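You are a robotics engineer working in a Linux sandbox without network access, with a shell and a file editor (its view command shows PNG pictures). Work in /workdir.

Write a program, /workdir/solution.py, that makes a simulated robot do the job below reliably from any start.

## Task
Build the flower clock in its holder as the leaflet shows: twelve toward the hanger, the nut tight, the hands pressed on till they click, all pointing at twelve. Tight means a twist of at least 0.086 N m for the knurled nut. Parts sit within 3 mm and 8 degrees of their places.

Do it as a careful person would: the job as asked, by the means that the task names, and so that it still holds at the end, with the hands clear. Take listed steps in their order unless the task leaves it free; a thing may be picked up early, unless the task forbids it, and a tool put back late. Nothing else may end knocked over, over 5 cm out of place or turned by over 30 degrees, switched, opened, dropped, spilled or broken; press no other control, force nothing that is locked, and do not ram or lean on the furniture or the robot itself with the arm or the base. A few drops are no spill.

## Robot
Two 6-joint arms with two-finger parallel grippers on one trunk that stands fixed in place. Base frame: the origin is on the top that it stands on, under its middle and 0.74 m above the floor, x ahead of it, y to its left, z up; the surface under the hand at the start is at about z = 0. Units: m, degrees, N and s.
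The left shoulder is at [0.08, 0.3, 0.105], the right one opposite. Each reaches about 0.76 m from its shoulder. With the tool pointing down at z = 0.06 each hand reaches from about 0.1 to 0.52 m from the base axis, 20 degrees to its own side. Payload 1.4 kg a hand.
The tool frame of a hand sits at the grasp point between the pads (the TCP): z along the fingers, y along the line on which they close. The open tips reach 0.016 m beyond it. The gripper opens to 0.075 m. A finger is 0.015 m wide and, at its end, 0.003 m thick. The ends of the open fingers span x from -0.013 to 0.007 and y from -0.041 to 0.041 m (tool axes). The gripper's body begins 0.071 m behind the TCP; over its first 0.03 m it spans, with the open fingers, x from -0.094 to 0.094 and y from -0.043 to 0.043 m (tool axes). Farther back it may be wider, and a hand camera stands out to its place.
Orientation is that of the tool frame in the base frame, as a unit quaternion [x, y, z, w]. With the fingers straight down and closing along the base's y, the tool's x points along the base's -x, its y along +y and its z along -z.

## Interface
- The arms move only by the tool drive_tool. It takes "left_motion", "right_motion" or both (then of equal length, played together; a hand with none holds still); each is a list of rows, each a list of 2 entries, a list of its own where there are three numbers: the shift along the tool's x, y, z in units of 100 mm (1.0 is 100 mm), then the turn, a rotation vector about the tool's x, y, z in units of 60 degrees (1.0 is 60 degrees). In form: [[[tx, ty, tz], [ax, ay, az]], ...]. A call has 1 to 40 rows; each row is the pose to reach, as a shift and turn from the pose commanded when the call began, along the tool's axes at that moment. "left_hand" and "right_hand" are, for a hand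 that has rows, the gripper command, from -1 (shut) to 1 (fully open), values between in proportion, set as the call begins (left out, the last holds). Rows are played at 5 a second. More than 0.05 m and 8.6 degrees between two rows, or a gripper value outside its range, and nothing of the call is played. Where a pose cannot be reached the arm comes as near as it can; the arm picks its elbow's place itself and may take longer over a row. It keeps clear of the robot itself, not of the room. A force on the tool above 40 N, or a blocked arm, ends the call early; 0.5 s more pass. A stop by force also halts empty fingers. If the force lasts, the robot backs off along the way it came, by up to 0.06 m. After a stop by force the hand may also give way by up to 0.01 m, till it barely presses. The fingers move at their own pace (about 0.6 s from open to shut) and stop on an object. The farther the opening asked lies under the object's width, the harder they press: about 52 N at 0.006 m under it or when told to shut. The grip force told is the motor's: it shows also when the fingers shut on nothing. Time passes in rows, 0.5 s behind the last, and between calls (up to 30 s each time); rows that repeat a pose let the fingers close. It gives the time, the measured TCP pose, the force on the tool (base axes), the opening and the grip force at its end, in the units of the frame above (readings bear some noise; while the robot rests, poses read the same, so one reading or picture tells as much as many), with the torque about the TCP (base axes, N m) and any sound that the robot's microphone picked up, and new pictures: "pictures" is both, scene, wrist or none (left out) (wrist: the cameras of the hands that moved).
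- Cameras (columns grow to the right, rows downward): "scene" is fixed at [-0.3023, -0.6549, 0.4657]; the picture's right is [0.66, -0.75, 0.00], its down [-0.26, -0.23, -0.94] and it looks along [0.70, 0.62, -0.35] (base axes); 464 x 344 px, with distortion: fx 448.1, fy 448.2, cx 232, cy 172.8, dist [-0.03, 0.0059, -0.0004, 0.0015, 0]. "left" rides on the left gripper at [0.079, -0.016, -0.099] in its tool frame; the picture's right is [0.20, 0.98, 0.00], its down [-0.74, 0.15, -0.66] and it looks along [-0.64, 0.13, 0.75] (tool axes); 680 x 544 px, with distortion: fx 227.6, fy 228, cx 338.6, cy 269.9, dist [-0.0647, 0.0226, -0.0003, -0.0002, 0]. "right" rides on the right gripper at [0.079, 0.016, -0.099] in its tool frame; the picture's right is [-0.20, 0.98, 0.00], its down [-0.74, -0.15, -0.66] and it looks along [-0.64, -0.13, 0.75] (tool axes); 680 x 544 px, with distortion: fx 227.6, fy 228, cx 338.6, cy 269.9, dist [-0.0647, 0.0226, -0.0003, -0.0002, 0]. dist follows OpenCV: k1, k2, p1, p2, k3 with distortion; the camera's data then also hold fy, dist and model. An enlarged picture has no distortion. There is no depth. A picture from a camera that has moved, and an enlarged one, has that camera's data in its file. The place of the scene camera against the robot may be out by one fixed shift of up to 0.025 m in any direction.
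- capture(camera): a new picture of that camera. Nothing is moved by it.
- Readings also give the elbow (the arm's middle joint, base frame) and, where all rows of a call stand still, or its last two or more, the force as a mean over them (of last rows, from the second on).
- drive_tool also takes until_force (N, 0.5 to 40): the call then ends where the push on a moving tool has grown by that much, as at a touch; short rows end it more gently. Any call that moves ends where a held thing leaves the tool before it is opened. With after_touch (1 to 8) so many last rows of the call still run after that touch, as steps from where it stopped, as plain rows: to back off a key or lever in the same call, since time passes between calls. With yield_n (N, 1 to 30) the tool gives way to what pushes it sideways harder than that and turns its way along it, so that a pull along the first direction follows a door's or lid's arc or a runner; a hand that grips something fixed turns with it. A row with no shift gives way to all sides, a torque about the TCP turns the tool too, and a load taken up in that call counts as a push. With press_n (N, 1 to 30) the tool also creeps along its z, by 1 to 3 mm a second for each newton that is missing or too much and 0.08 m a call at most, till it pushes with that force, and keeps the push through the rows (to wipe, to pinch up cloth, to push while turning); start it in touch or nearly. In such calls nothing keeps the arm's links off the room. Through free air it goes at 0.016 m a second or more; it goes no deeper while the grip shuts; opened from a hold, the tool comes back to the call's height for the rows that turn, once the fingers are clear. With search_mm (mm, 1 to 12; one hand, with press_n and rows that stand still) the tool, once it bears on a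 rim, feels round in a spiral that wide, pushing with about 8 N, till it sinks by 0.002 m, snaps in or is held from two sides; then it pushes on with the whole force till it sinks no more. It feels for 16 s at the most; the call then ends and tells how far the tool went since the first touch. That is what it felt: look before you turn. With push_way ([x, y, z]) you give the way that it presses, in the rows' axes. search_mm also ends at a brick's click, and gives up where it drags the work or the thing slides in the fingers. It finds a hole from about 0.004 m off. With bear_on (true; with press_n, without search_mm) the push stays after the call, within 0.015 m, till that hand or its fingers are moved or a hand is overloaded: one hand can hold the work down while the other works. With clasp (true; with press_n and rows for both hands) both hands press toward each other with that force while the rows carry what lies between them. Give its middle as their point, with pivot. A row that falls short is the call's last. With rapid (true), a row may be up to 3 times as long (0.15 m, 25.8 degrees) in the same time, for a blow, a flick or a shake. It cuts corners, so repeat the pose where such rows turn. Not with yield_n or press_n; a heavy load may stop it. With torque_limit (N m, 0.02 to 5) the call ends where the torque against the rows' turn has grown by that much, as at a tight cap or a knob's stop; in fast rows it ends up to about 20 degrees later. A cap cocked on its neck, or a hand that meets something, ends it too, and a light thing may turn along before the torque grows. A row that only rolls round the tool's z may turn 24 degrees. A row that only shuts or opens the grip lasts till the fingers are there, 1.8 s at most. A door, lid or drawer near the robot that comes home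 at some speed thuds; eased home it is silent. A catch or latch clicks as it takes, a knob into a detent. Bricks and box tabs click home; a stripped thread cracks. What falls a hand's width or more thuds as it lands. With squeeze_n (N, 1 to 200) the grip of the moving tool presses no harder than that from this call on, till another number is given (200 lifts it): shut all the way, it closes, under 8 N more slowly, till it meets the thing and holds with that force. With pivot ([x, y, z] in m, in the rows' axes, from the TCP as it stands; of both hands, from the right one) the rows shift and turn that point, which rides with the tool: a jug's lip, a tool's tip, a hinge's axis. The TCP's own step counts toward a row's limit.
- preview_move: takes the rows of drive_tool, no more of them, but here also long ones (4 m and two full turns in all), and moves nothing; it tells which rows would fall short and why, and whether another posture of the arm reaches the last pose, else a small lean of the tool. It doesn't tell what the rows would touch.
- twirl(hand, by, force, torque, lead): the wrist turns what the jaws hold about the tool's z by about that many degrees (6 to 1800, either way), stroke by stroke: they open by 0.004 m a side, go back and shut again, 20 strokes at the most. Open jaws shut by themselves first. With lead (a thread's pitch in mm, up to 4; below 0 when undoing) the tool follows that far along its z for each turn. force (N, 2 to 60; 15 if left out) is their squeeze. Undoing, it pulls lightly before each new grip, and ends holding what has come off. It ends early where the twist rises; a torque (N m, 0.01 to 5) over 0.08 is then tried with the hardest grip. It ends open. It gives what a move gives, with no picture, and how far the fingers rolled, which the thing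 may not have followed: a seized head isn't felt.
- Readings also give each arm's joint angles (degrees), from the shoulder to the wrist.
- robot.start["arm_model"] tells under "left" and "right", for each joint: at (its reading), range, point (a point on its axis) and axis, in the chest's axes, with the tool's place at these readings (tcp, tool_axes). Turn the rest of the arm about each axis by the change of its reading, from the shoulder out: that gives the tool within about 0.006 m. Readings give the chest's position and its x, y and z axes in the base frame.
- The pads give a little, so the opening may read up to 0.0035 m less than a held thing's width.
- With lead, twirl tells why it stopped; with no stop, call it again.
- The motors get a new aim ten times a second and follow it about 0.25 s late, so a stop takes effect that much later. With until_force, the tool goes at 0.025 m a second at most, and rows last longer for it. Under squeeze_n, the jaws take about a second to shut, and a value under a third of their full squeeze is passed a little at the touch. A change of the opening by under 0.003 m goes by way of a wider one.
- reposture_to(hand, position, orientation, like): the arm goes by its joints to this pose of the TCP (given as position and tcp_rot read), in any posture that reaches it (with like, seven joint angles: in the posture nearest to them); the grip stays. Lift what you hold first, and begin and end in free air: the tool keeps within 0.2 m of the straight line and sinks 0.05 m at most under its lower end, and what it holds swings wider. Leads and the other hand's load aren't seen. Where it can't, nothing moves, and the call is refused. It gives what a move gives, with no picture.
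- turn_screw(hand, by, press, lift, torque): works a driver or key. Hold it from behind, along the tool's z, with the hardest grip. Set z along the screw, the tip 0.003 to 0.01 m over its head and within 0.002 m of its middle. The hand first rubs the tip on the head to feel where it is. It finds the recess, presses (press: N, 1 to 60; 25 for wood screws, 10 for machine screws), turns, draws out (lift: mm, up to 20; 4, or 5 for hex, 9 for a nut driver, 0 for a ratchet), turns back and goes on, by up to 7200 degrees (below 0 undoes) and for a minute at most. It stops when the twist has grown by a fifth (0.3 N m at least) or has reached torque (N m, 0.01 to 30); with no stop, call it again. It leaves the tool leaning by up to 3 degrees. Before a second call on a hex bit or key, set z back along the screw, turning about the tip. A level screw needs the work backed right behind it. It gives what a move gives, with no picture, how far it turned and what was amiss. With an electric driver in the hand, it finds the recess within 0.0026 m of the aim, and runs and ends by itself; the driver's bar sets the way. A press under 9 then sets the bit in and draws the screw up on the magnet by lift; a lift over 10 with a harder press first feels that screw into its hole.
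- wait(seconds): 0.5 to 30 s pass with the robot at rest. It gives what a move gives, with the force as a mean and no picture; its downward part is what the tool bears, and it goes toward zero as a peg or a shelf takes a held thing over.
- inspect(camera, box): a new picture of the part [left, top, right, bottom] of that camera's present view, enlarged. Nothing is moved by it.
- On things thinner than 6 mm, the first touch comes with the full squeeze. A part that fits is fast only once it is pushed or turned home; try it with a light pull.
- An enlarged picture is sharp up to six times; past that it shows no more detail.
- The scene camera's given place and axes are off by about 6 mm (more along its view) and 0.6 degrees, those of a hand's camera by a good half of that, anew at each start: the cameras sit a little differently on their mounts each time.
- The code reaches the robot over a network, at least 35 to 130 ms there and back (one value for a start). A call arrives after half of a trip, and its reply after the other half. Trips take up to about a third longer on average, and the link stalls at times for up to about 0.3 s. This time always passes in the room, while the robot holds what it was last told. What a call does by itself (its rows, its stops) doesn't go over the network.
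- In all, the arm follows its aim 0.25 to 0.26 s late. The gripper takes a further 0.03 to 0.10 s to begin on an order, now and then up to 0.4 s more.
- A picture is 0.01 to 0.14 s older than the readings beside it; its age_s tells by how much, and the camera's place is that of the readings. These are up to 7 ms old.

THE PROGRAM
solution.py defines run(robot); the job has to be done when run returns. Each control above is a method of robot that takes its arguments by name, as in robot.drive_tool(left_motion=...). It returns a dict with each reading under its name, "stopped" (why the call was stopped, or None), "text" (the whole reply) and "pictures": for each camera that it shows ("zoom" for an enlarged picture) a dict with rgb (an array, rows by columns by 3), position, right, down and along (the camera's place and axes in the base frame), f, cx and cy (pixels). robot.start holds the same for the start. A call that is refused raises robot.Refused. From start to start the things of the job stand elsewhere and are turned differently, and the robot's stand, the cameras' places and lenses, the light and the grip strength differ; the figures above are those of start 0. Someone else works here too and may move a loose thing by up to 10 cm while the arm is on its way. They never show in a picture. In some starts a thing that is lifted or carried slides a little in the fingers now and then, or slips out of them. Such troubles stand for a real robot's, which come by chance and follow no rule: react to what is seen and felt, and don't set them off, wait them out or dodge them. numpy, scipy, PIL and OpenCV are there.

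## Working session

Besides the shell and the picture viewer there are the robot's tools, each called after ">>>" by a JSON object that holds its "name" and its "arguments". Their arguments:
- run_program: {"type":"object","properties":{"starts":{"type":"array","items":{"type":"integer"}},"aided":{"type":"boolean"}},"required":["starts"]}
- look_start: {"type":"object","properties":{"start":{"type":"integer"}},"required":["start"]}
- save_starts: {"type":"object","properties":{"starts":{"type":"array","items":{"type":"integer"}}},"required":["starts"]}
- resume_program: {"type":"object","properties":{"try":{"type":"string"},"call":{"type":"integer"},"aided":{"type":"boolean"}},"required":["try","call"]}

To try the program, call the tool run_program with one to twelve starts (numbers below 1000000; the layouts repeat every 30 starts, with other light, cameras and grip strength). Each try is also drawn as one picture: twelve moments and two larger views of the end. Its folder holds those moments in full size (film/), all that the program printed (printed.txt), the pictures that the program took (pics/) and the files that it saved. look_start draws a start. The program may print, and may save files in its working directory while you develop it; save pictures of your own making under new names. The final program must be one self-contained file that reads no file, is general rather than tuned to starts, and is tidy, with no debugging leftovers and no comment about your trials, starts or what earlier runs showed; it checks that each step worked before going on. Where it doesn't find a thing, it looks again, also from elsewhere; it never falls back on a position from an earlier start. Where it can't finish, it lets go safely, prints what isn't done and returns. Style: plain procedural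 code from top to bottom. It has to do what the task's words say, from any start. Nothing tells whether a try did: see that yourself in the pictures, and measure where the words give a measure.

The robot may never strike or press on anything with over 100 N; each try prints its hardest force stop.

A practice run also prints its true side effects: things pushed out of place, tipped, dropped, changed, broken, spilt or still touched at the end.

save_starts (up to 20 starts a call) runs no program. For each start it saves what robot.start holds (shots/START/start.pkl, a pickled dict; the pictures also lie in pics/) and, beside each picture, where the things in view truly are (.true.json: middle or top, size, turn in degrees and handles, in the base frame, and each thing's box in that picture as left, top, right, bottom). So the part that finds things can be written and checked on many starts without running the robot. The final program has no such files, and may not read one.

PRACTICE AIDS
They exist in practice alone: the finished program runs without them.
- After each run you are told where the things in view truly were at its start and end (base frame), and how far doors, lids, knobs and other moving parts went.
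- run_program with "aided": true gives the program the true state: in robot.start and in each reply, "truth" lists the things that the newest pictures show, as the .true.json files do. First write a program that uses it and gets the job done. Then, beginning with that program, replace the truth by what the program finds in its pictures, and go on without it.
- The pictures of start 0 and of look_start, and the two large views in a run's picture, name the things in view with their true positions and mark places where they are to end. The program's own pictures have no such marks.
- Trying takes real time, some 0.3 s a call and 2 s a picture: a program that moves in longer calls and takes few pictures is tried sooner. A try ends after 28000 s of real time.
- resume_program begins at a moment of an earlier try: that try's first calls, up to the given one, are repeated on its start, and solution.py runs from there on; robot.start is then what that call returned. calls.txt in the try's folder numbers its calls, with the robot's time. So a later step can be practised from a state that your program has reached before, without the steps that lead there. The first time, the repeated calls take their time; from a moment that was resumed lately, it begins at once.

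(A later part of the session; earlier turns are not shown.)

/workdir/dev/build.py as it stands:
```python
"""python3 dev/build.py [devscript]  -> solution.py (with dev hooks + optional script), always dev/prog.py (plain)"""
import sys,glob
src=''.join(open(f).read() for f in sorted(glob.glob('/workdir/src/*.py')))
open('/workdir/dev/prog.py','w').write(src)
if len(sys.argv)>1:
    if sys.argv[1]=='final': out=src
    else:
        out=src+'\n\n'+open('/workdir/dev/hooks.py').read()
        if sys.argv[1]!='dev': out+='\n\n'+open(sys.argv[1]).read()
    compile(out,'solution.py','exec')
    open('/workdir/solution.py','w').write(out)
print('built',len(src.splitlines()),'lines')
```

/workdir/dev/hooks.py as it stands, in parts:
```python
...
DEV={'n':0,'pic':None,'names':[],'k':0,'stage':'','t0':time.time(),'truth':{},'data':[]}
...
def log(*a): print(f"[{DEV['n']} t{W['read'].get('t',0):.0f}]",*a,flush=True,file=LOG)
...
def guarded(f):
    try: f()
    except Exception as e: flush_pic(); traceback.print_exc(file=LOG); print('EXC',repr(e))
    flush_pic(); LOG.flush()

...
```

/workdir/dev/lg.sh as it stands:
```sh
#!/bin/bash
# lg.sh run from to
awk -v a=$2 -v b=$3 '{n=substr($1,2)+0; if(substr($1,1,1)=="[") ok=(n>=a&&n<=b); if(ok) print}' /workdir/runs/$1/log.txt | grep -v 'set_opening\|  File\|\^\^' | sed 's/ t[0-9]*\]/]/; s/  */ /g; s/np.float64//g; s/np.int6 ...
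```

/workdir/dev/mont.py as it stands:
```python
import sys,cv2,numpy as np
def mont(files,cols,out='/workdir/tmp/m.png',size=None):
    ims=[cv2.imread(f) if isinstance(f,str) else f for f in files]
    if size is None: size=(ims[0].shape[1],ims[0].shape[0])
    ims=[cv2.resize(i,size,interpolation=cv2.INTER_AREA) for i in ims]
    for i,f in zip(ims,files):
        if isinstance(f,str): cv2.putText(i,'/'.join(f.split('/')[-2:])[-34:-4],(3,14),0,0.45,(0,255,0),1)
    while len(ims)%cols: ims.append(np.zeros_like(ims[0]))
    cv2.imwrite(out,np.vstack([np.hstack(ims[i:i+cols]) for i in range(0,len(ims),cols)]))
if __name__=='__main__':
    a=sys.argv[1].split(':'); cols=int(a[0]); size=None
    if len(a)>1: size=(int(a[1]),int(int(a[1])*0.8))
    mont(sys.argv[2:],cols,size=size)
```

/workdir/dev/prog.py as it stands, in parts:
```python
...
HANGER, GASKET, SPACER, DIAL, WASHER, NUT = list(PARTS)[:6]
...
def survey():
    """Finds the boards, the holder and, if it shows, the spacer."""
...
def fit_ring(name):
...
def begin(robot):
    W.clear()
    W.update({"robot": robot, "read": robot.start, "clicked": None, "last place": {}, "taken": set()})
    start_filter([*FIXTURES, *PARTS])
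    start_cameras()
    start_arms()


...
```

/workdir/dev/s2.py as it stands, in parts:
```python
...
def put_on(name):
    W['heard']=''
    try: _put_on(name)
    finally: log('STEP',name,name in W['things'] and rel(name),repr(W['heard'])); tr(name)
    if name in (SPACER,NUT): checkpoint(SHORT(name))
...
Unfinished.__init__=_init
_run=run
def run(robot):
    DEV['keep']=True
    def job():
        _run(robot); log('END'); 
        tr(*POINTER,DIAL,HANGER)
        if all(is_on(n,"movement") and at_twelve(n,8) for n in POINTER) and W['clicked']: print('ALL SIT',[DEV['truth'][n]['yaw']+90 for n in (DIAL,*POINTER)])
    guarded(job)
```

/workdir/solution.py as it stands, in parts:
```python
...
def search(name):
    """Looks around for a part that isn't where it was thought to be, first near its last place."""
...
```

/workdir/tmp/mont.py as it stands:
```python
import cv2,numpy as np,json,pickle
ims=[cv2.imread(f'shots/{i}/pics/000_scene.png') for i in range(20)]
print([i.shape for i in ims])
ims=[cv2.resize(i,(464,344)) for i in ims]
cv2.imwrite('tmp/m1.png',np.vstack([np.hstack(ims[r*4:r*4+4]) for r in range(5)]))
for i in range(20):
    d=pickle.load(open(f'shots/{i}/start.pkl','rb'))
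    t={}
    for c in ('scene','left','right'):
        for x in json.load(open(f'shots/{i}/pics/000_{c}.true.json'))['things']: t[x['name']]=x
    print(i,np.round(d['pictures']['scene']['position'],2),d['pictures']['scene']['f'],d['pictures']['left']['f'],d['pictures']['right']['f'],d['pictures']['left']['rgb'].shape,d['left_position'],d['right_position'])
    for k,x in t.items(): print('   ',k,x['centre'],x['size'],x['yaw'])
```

View /workdir/tmp/m.png

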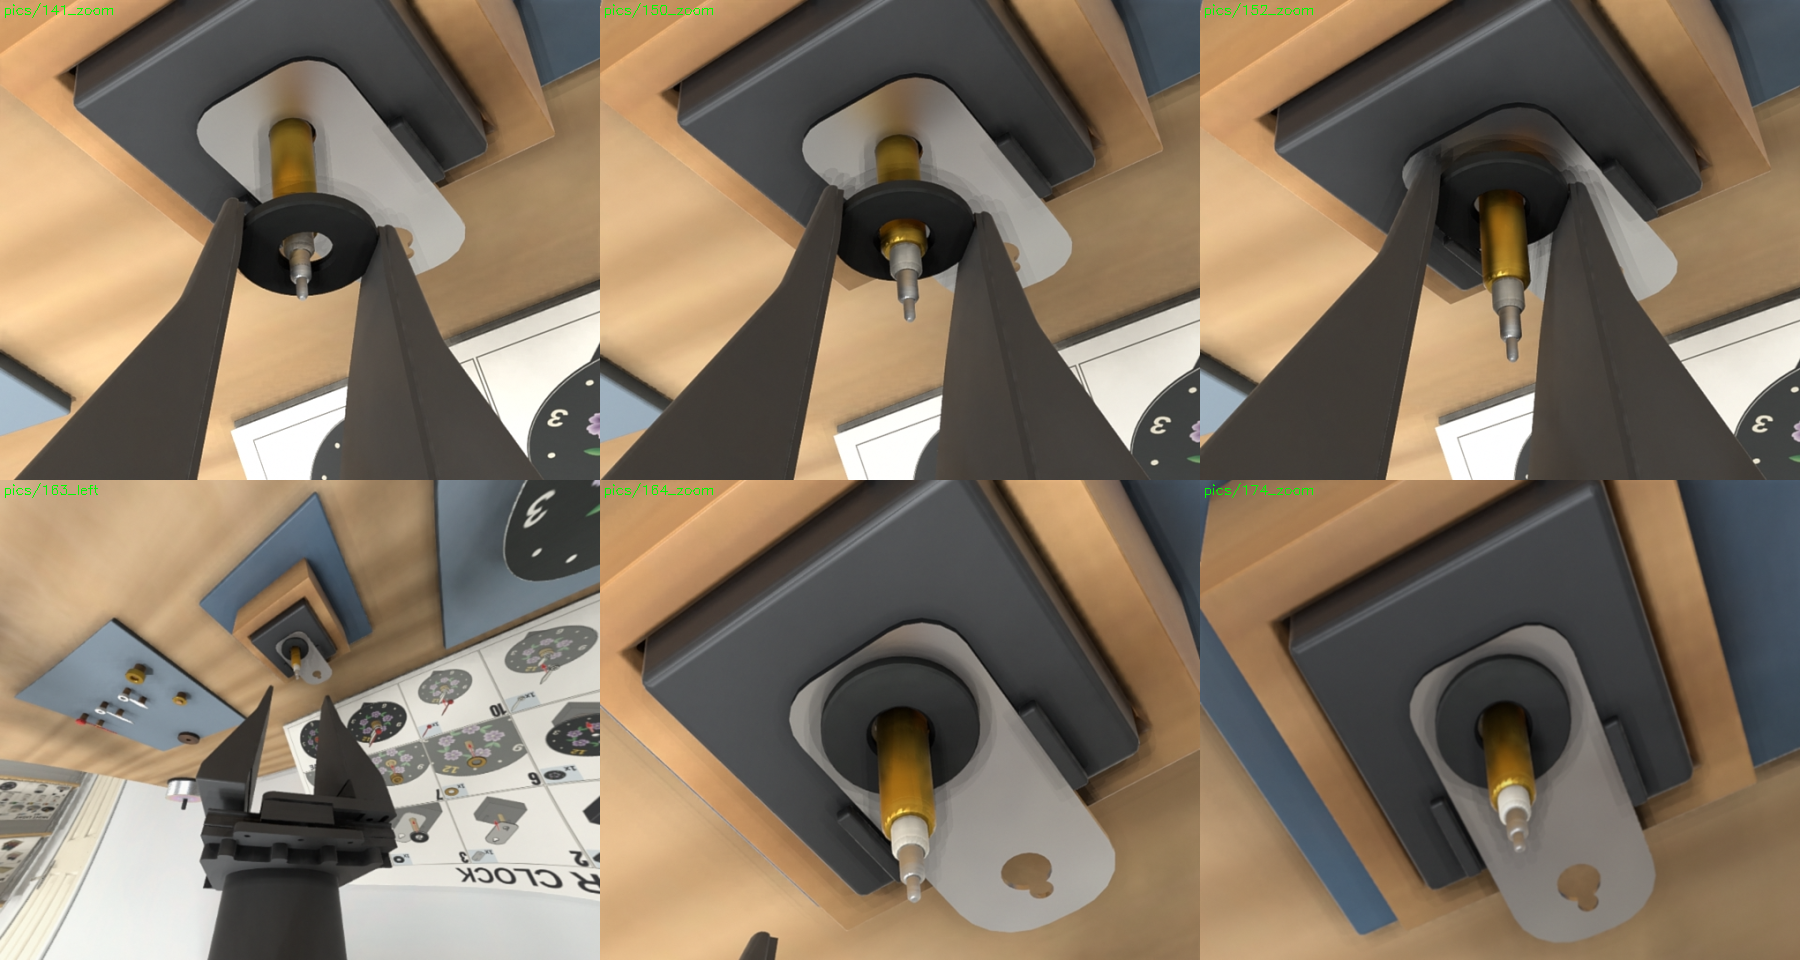

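```bash
cd /workdir; for s in 26 28; do ls runs/024_start$s/pics | grep png | head -42 | tr '\n' ' '; echo; done; ls runs/024_start23/pics | grep png | sed -n '60,200p' | tr '\n' ' '; cat runs/024_start22/pics/164_zoom.json; grep -v 'drive_tool$\|inspect$\|capture$\|preview_move$\|reposture_to$' runs/024_start2[368]/calls.txt | head
```

```text
000_left.png 000_right.png 000_scene.png 004_left.png 009_right.png 014_left.png 018_right.png 019_zoom.png 028_left.png 029_zoom.png 032_left.png 033_zoom.png 035_zoom.png 040_zoom.png 048_left.png 066_right.png 067_zoom.png 069_right.png 070_zoom.png 072_zoom.png 087_zoom.png 096_right.png 097_zoom.png 105_right.png 106_zoom.png 119_zoom.png 121_zoom.png 127_right.png 128_zoom.png 133_right.png 134_zoom.png 135_zoom.png 136_zoom.png 138_zoom.png 147_left.png 148_zoom.png 149_zoom.png 150_zoom.png 152_zoom.png 160_right.png 161_zoom.png 162_zoom.png 
000_left.png 000_right.png 000_scene.png 004_left.png 009_right.png 014_left.png 015_zoom.png 020_right.png 029_left.png 030_zoom.png 032_left.png 033_zoom.png 035_zoom.png 040_zoom.png 056_left.png 057_zoom.png 058_zoom.png 
248_zoom.png 259_right.png 261_right.png 278_right.png 279_zoom.png 280_left.png 281_zoom.png 284_right.png 285_zoom.png 286_left.png 287_zoom.png 290_right.png 291_zoom.png 292_left.png 293_zoom.png 298_left.png 299_zoom.png 304_left.png 305_zoom.png 313_right.png 314_zoom.png 316_right.png 317_zoom.png 319_zoom.png 326_zoom.png 333_right.png 334_zoom.png 341_right.png 342_zoom.png 355_zoom.png 368_right.png 369_zoom.png 377_left.png 378_zoom.png 380_left.png 381_zoom.png 384_zoom.png 404_zoom.png 421_right.png 422_zoom.png 423_zoom.png 424_zoom.png 425_zoom.png 432_left.png 433_zoom.png 434_zoom.png 435_zoom.png 436_zoom.png 444_right.png 445_zoom.png 446_zoom.png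 447_zoom.png 448_zoom.png 452_right.png 453_zoom.png 454_zoom.png 455_zoom.png 456_zoom.png 460_right.png 461_zoom.png 462_zoom.png 463_zoom.png 467_right.png 468_zoom.png 470_zoom.png 471_zoom.png 472_zoom.png 476_right.png 477_zoom.png 478_zoom.png 482_right.png 483_zoom.png 485_right.png 486_zoom.png 496_left.png 497_zoom.png 499_left.png 500_zoom.png 511_right.png 512_zoom.png 514_right.png 515_zoom.png 517_zoom.png 529_right.png 530_zoom.png {"position": [0.2634, -0.0058, 0.2018], "right": [0.5281, 0.8487, 0.0302], "down": [0.4503, -0.31, 0.8373], "along": [0.7199, -0.4286, -0.5459], "f": 1313.8, "cx": 367.0, "cy": 729.2, "age_s": 0.112}
```

```bash
cd /workdir; P=runs/024_start26/pics; rm -f tmp/m.png; python3 dev/mont.py 4:480 $P/040_zoom.png $P/048_left.png $P/067_zoom.png $P/087_zoom.png $P/097_zoom.png $P/106_zoom.png $P/119_zoom.png $P/121_zoom.png $P/127_right.png $P/128_zoom.png $P/134_zoom.png $P/148_zoom.png
```

```text
(no output)
```

View /workdir/tmp/m.png

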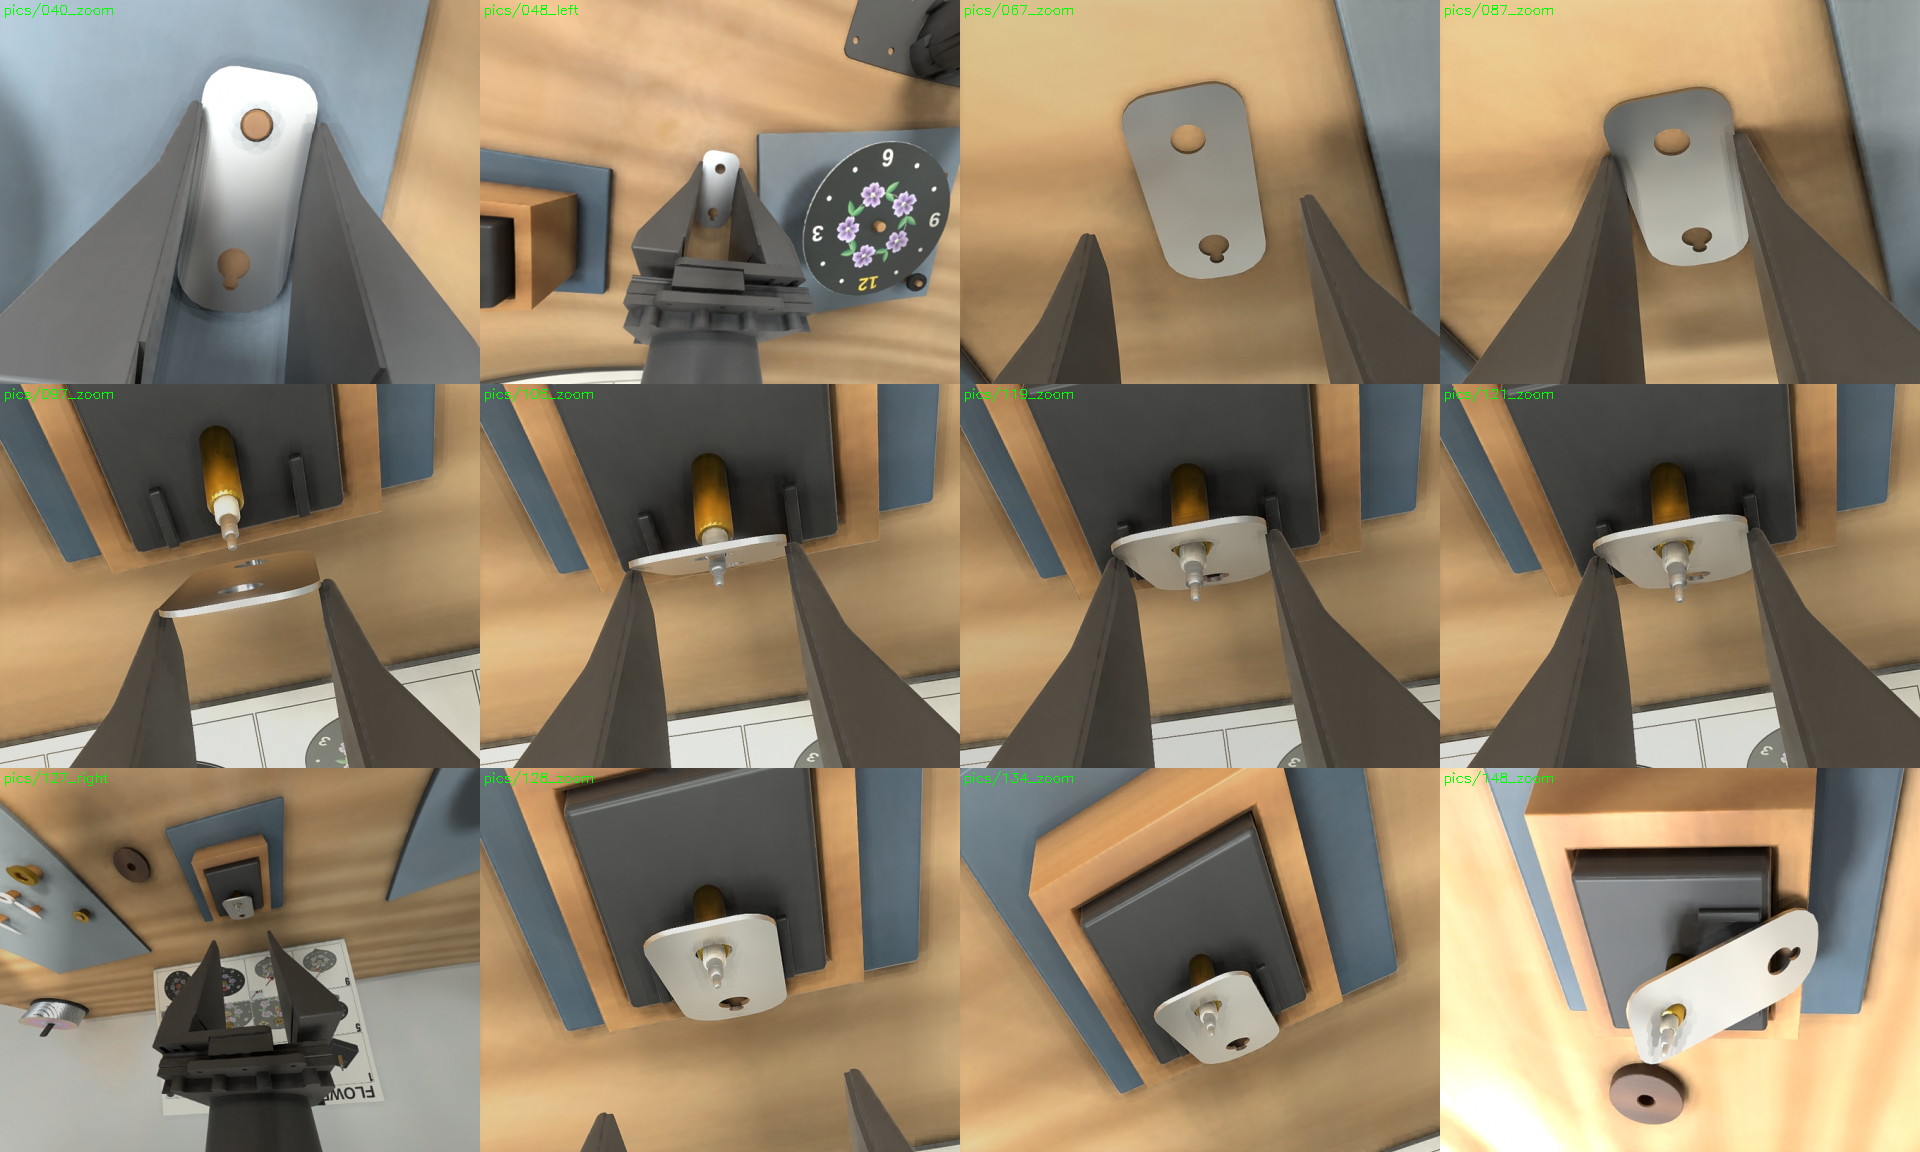

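```bash
cd /workdir; P=runs/024_start23/pics; Q=runs/024_start28/pics; ls $P | grep png | sed -n '1,60p' | tr '\n' ' '; rm -f tmp/m.png; python3 dev/mont.py 4:480 $P/404_zoom.png $P/421_right.png $P/432_left.png $P/476_right.png $P/478_zoom.png $P/483_zoom.png $P/500_zoom.png $P/517_zoom.png $Q/040_zoom.png $Q/056_left.png $Q/057_zoom.png $Q/058_zoom.png
```

```text
000_left.png 000_right.png 000_scene.png 004_left.png 009_right.png 014_left.png 015_zoom.png 020_right.png 029_left.png 030_zoom.png 032_left.png 033_zoom.png 035_zoom.png 046_zoom.png 055_left.png 056_zoom.png 061_left.png 062_zoom.png 064_left.png 065_zoom.png 067_zoom.png 072_zoom.png 080_left.png 081_zoom.png 083_left.png 084_zoom.png 096_left.png 097_zoom.png 105_zoom.png 107_zoom.png 119_left.png 120_zoom.png 127_left.png 128_zoom.png 130_left.png 131_zoom.png 133_zoom.png 138_zoom.png 145_left.png 146_zoom.png 157_left.png 158_zoom.png 167_zoom.png 170_zoom.png 176_left.png 177_zoom.png 185_left.png 186_zoom.png 188_left.png 189_zoom.png 192_zoom.png 200_zoom.png 208_left.png 209_zoom.png 225_left.png 226_zoom.png 237_zoom.png 239_zoom.png 247_left.png 248_zoom.png 
```

View /workdir/tmp/m.png

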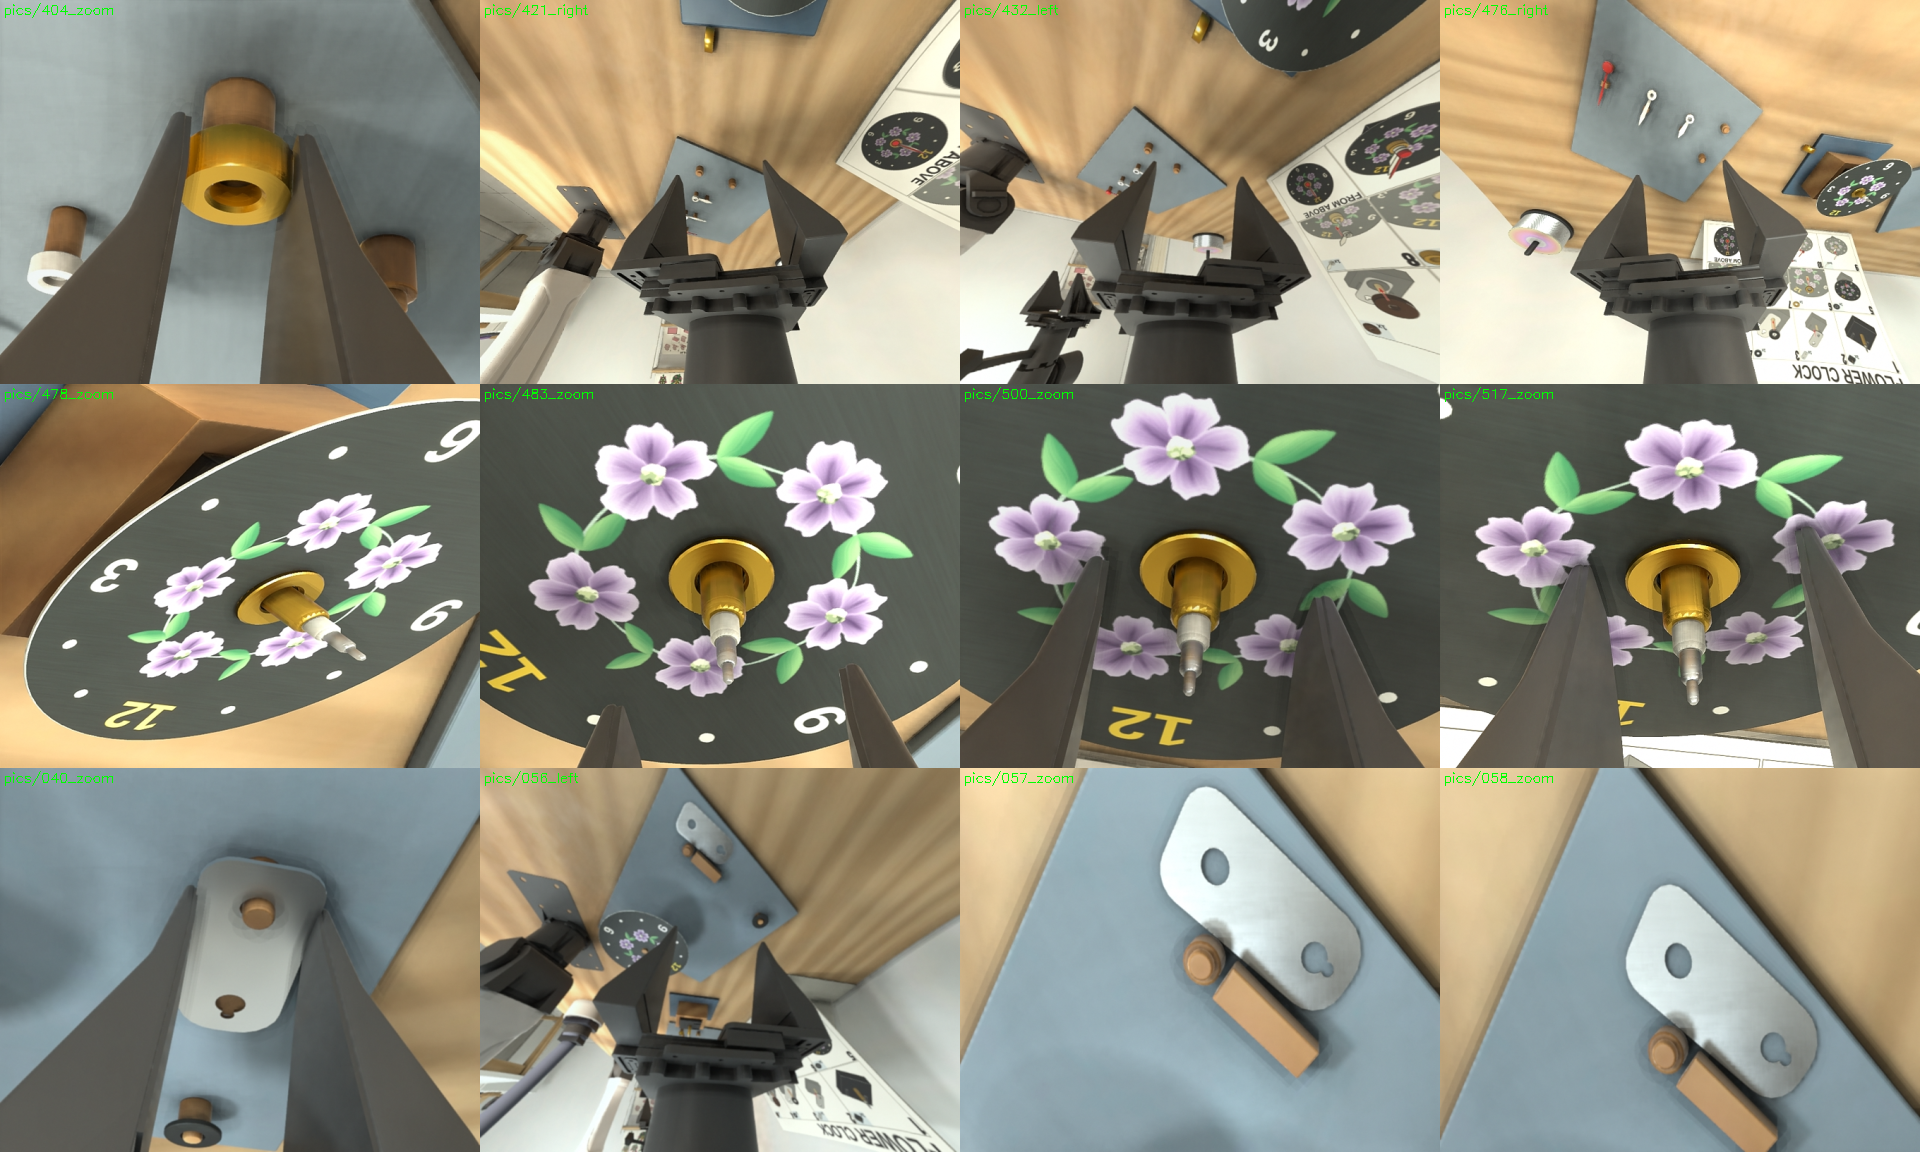

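```bash
cd /workdir; for x in "016_start1 290" "017_start40 287" "018_start76 106" "021_start90 37" "021_start90 351"; do set -- $x; echo "== $1"; bash dev/lg.sh $1 $(($2-6)) $(($2+1)) 230 | grep -v ' pic '; done; grep -n 'thud\|left the tool' runs/015_start0/log.txt runs/017_start38/log.txt runs/017_start43/log.txt | cut -c1-220; sed -n 30,50p runs/024_start28/calls.txt | tr '\n' ';'; echo; sed -n 36,52p runs/024_start23/calls.txt | tr '\n' ';'
```

```text
== 016_start1
[285] trim L -> True miss[0.28 0.22 0.41] 
[288] study L spacer -> True 
[289] CALL drive_tool stopped in row 12 (left hand): the held thing L the tool; the commanded pose is now the measured one ['stopped in row 12 (left hand): the held thing left the tool; the commanded pose is now the measured one']
[290] MISHAP the spacer slipped out of the fingers
[290] TRUTH spacer: c[355. -10. 64.] z[0.06, 0.068] yaw0.0 tilt0 
Traceback (most recent call last):
<run_path>.Unfinished: spacer
== 017_start40
[281] move R -> miss[-3.48 -1.22 -2.78] rot[-0.04 0.79 0.02] wash xyz[ 26.09 -250.42 37.16] yaw-24.3 tilt4.5 inhand[-0.28 0.02 16.48] w17.5
[282] study R washer -> True wash xyz[ 26.14 -250.39 37.29] yaw-24.3 tilt4.7 inhand[-0.26 0.03 16.45] w17.5
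[286] CALL drive_tool stopped in row 12 (right hand): the held thing L the tool; the commanded pose is now the measured one ['heard: thud', 'stopped in row 12 (right hand): the held thing left the tool; the commanded pose is now t
[287] MISHAP the washer slipped out of the fingers
[287] TRUTH washer: c[345. -37. 1.] z[0.0, 0.002] yaw-107.0 tilt0 
== 018_start76
[105] CALL drive_tool ['heard: thud', 'stopped in row 24 (left hand): the held thing L the tool; the commanded pose is now the measured one']
[106] MISHAP gasket slipped out of the fingers
[106] TRUTH gasket: c[340. 219. 1.] z[0.0, 0.003] yaw-50.0 tilt0 
== 021_start90
[31] study L hanger -> True 
[32] trim L -> True miss[ 0.21 -0.33 0.43] 
[35] study L hanger -> True 
[36] CALL drive_tool ['stopped in row 7 (left hand): the held thing L the tool; the commanded pose is now the measured one']
[37] MISHAP hanger slipped out of the fingers
[37] TRUTH hanger: c[291. 375. 21.] z[0.02, 0.021] yaw-74.0 tilt0 
== 021_start90
[347] trim R -> False miss[-0.26 0.7 0.44] nut xyz[-0.15 0.81 83.8 ] yaw61.5 tilt1.1 inhand[ 1.18 0.02 24.88] spin16 w16.9
[350] sink R -> True dz0.3 lag[ 0.03 1.12 0.05 -0.18 0.01 -0.02] nut xyz[-0.61 -0.01 77.29] yaw61.4 tilt2.0 inhand[ 1.18 0.02 24.88] spin16 w14.2
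[351] MISHAP nut slipped out of the fingers
[351] TRUTH nut: c[355. -10. 80.] z[0.076, 0.084] yaw-24.0 tilt0 
runs/015_start0/log.txt:79:[523 t804] CALL drive_tool stopped in row 19 (right hand): the held thing left the tool; the commanded pose is now the measured one ['stopped in row 19 (right hand): the held thing left the too
runs/015_start0/log.txt:80:[524 t805] stroke 6 stopped in row 19 (right hand): the held thing left the tool; the commanded pose is now the measured one [ 9.06  8.81 86.9 ] lag [ 0.08  0.04 -0.08  0.59  0.17  0.68] [-0.8,
runs/017_start38/log.txt:441:[468 t714] CALL drive_tool stopped in row 19 (left hand): the held thing left the tool; the commanded pose is now the measured one ['stopped in row 19 (left hand): the held thing left the too
runs/017_start38/log.txt:442:[469 t715] swing left (2 calls) -> stopped in row 19 (left hand): the held thing left the tool; the commanded pose is now the measured one  
runs/017_start38/log.txt:444:[471 t717] nut_stroke left (8 calls) -> stopped in row 19 (left hand): the held thing left the tool; the commanded pose is now the measured one  
runs/017_start43/log.txt:550:[562 t820] CALL drive_tool stopped in row 14 (left hand): the held thing left the tool; the commanded pose is now the measured one ['stopped in row 14 (left hand): the held thing left the too
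runs/017_start43/log.txt:551:[563 t821] swing left (2 calls) -> stopped in row 14 (left hand): the held thing left the tool; the commanded pose is now the measured one  
runs/017_start43/log.txt:553:[565 t824] nut_stroke left (9 calls) -> stopped in row 14 (left hand): the held thing left the tool; the commanded pose is now the measured one  
30 34.2 s inspect;31 35.1 s drive_tool;32 36.0 s drive_tool;33 39.2 s drive_tool;34 39.3 s inspect;35 41.5 s drive_tool;36 42.4 s reposture_to;37 42.7 s preview_move;38 43.0 s preview_move;39 43.3 s preview_move;40 43.7 s preview_move;41 45.8 s drive_tool;42 46.6 s reposture_to;43 48.4 s drive_tool;44 49.9 s reposture_to;45 50.1 s preview_move;46 52.9 s drive_tool;47 53.0 s capture;48 53.5 s inspect;49 60.4 s inspect;50 64.3 s reposture_to;
36 41.5 s drive_tool;37 42.3 s drive_tool;38 45.3 s drive_tool;39 45.4 s inspect;40 48.6 s drive_tool;41 49.5 s reposture_to;42 51.1 s drive_tool;43 52.6 s reposture_to;44 53.0 s preview_move;45 57.6 s drive_tool;46 57.7 s capture;47 58.5 s inspect;48 61.5 s reposture_to;49 61.9 s preview_move;50 66.7 s drive_tool;51 66.8 s capture;52 67.5 s inspect;
```

```bash
cd /workdir; cat dev/offlib.py; cat dev/draw.py; python3 - <<'E'
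s=open('/workdir/dev/s2.py').read()
i=s.index('_run=run')
open('/workdir/dev/s_log.py','w').write(s[:i])
open('/workdir/dev/s5.py','w').write(s[:i]+'''
def run(robot):
    DEV['keep']=True
    def job():
        begin(robot); survey(); put_on(HANGER); fit_ring(GASKET)
    guarded(job)
''')
E
python3 dev/build.py dev/s5.py
```

```text
import sys,pickle,time,glob; sys.path.insert(0,'/workdir/dev')
exec(open('/workdir/dev/prog.py').read()); exec(open('/workdir/dev/draw.py').read())
from mont import mont
np.set_printoptions(precision=2,suppress=True,linewidth=200)
U=np.r_[[1000]*3,[57.296]*3]
def load(run,n):
    """state just before picture n was used"""
    if W.get('_run')!=run:
        W.clear(); W['_run']=run; W['lens']={}
        for f in sorted(glob.glob(f'/workdir/runs/{run}/p*.pkl')):
            p=pickle.load(open(f,'rb'))
            if abs(p['zoom']-1)<1e-6: W['lens'][p['hand']]=p
            if len(W['lens'])==2: break
        W['read']=p['state']['read']; W['heard']=''; W['taken']=set(); W['last place']={}
        start_filter([*FIXTURES,*PARTS]); start_arms()
    p=pickle.load(open(f'/workdir/runs/{run}/p{n:04d}.pkl','rb')); st=p['state']
    W['read']=st['read']; W['x']=st['x'].copy(); W['P']=st['P'].astype(float); W['things']={k:dict(v) for k,v in st['things'].items()}; W['mount']=dict(st['mount'])
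    return prepared(p['hand'],p)
def pics(run): return [int(f[-8:-4]) for f in sorted(glob.glob(f'/workdir/runs/{run}/p*.pkl'))]
def rect(p,T,o,ex,ey,w,h,res,grid=1):
    a,b=np.meshgrid(np.arange(w[0],w[1],res),np.arange(h[1],h[0],-res))
    P=(np.array(o)+a[...,None]*np.array(ex)+b[...,None]*np.array(ey))/1000
    u=project(p,apply(inv(camera_pose(p['hand']))@T,P)).astype(np.float32); im=cv2.remap(p['rgb'],u[...,0],u[...,1],cv2.INTER_CUBIC)[:,:,::-1].copy()
    if grid:
        for v in np.arange(np.ceil(h[0]/grid)*grid,h[1],grid):
            y=int(round((h[1]-v)/res)); big=round(v/grid)%5==0; cv2.line(im,(0,y),(14 if big else 6,y),(0,255,0),1)
            if big: cv2.putText(im,f'{v:g}',(16,y+4),0,.4,(0,255,0),1)
        for v in np.arange(np.ceil(w[0]/grid)*grid,w[1],grid):
            x=int(round((v-w[0])/res)); big=round(v/grid)%5==0; H=im.shape[0]; cv2.line(im,(x,H),(x,H-(14 if big else 6)),(0,255,0),1)
            if big: cv2.putText(im,f'{v:g}',(x-8,H-17),0,.4,(0,255,0),1)
    return im
def overlay(picture, names, scale=1):
    im=cv2.resize(np.ascontiguousarray(picture['rgb'][:,:,::-1]),None,fx=scale,fy=scale,interpolation=cv2.INTER_CUBIC)
    h=picture['hand']
    for name in names:
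        if name=='fingers':
            e=finger_outline(h,opening(h)); T=inv(W['mount'][h])
        else:
            if name not in W['things']: continue
            T=inv(camera_pose(h))@thing_pose(name); e=visible_outline(picture,name,T)
        if not len(e): continue
        for u in project(picture,apply(T,e[:,:3])):
            u=((u+.5)*scale-.5)
            if np.abs(u).max()<5000: cv2.circle(im,(int(u[0]*8),int(u[1]*8)),8,(0,255,0) if name not in('movement','fingers') else (255,0,255),-1,cv2.LINE_AA,3)
    return im
built 2347 lines
```

>>> {"name": "run_program", "arguments": {"starts": [22], "aided": true}}

```text
start 22: the program ran to its end; ended at 354 s after 220 calls; force stops 0; side effects: none; picture: runs/025_start22/film.png
truly, at the start (base frame, m): steel hanger middle [0.344, 0.269, 0.021], turned -89.0 degrees; rubber gasket middle [0.455, 0.271, 0.021], turned -89.0 degrees; dial spacer middle [0.433, -0.364, 0.012], turned -33.0 degrees; flowered dial middle [0.352, 0.144, 0.064], turned -89.0 degrees; brass washer middle [0.353, -0.256, 0.021], turned -97.0 degrees; knurled nut middle [0.294, -0.249, 0.024], turned -97.0 degrees; hour hand middle [0.315, -0.307, 0.023], turned -97.0 degrees; minute hand middle [0.315, -0.367, 0.023], turned -97.0 degrees; second hand middle [0.309, -0.427, 0.023], turned -97.0 degrees; hands board middle [0.343, -0.34, 0.012], turned -97.0 degrees; dial board middle [0.386, 0.195, 0.034], turned -89.0 degrees; clock movement middle [0.355, -0.06, 0.067], turned -90.0 degrees; clock holder middle [0.355, -0.06, 0.024], turned -90.0 degrees; clock leaflet middle [0.614, 0.013, 0.133], turned -89.0 degrees; cork block middle [0.615, 0.56, 0.018], turned -102.0 degrees
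truly, at the end (base frame, m): steel hanger middle [0.372, -0.061, 0.067], turned -90.0 degrees; rubber gasket middle [0.455, 0.272, 0.021], turned -89.0 degrees; dial spacer middle [0.433, -0.364, 0.012], turned -33.0 degrees; flowered dial middle [0.352, 0.145, 0.064], turned -89.0 degrees; brass washer middle [0.353, -0.256, 0.021], turned -97.0 degrees; knurled nut middle [0.294, -0.249, 0.024], turned -97.0 degrees; hour hand middle [0.315, -0.307, 0.023], turned -97.0 degrees; minute hand middle [0.315, -0.367, 0.023], turned -97.0 degrees; second hand middle [0.309, -0.427, 0.023], turned -97.0 degrees; hands board middle [0.343, -0.34, 0.012], turned -97.0 degrees; dial board middle [0.386, 0.196, 0.034], turned -89.0 degrees
Trying again: the steel hanger is not on its seat.
EXC Unfinished('the steel hanger is nowhere to be seen')
```

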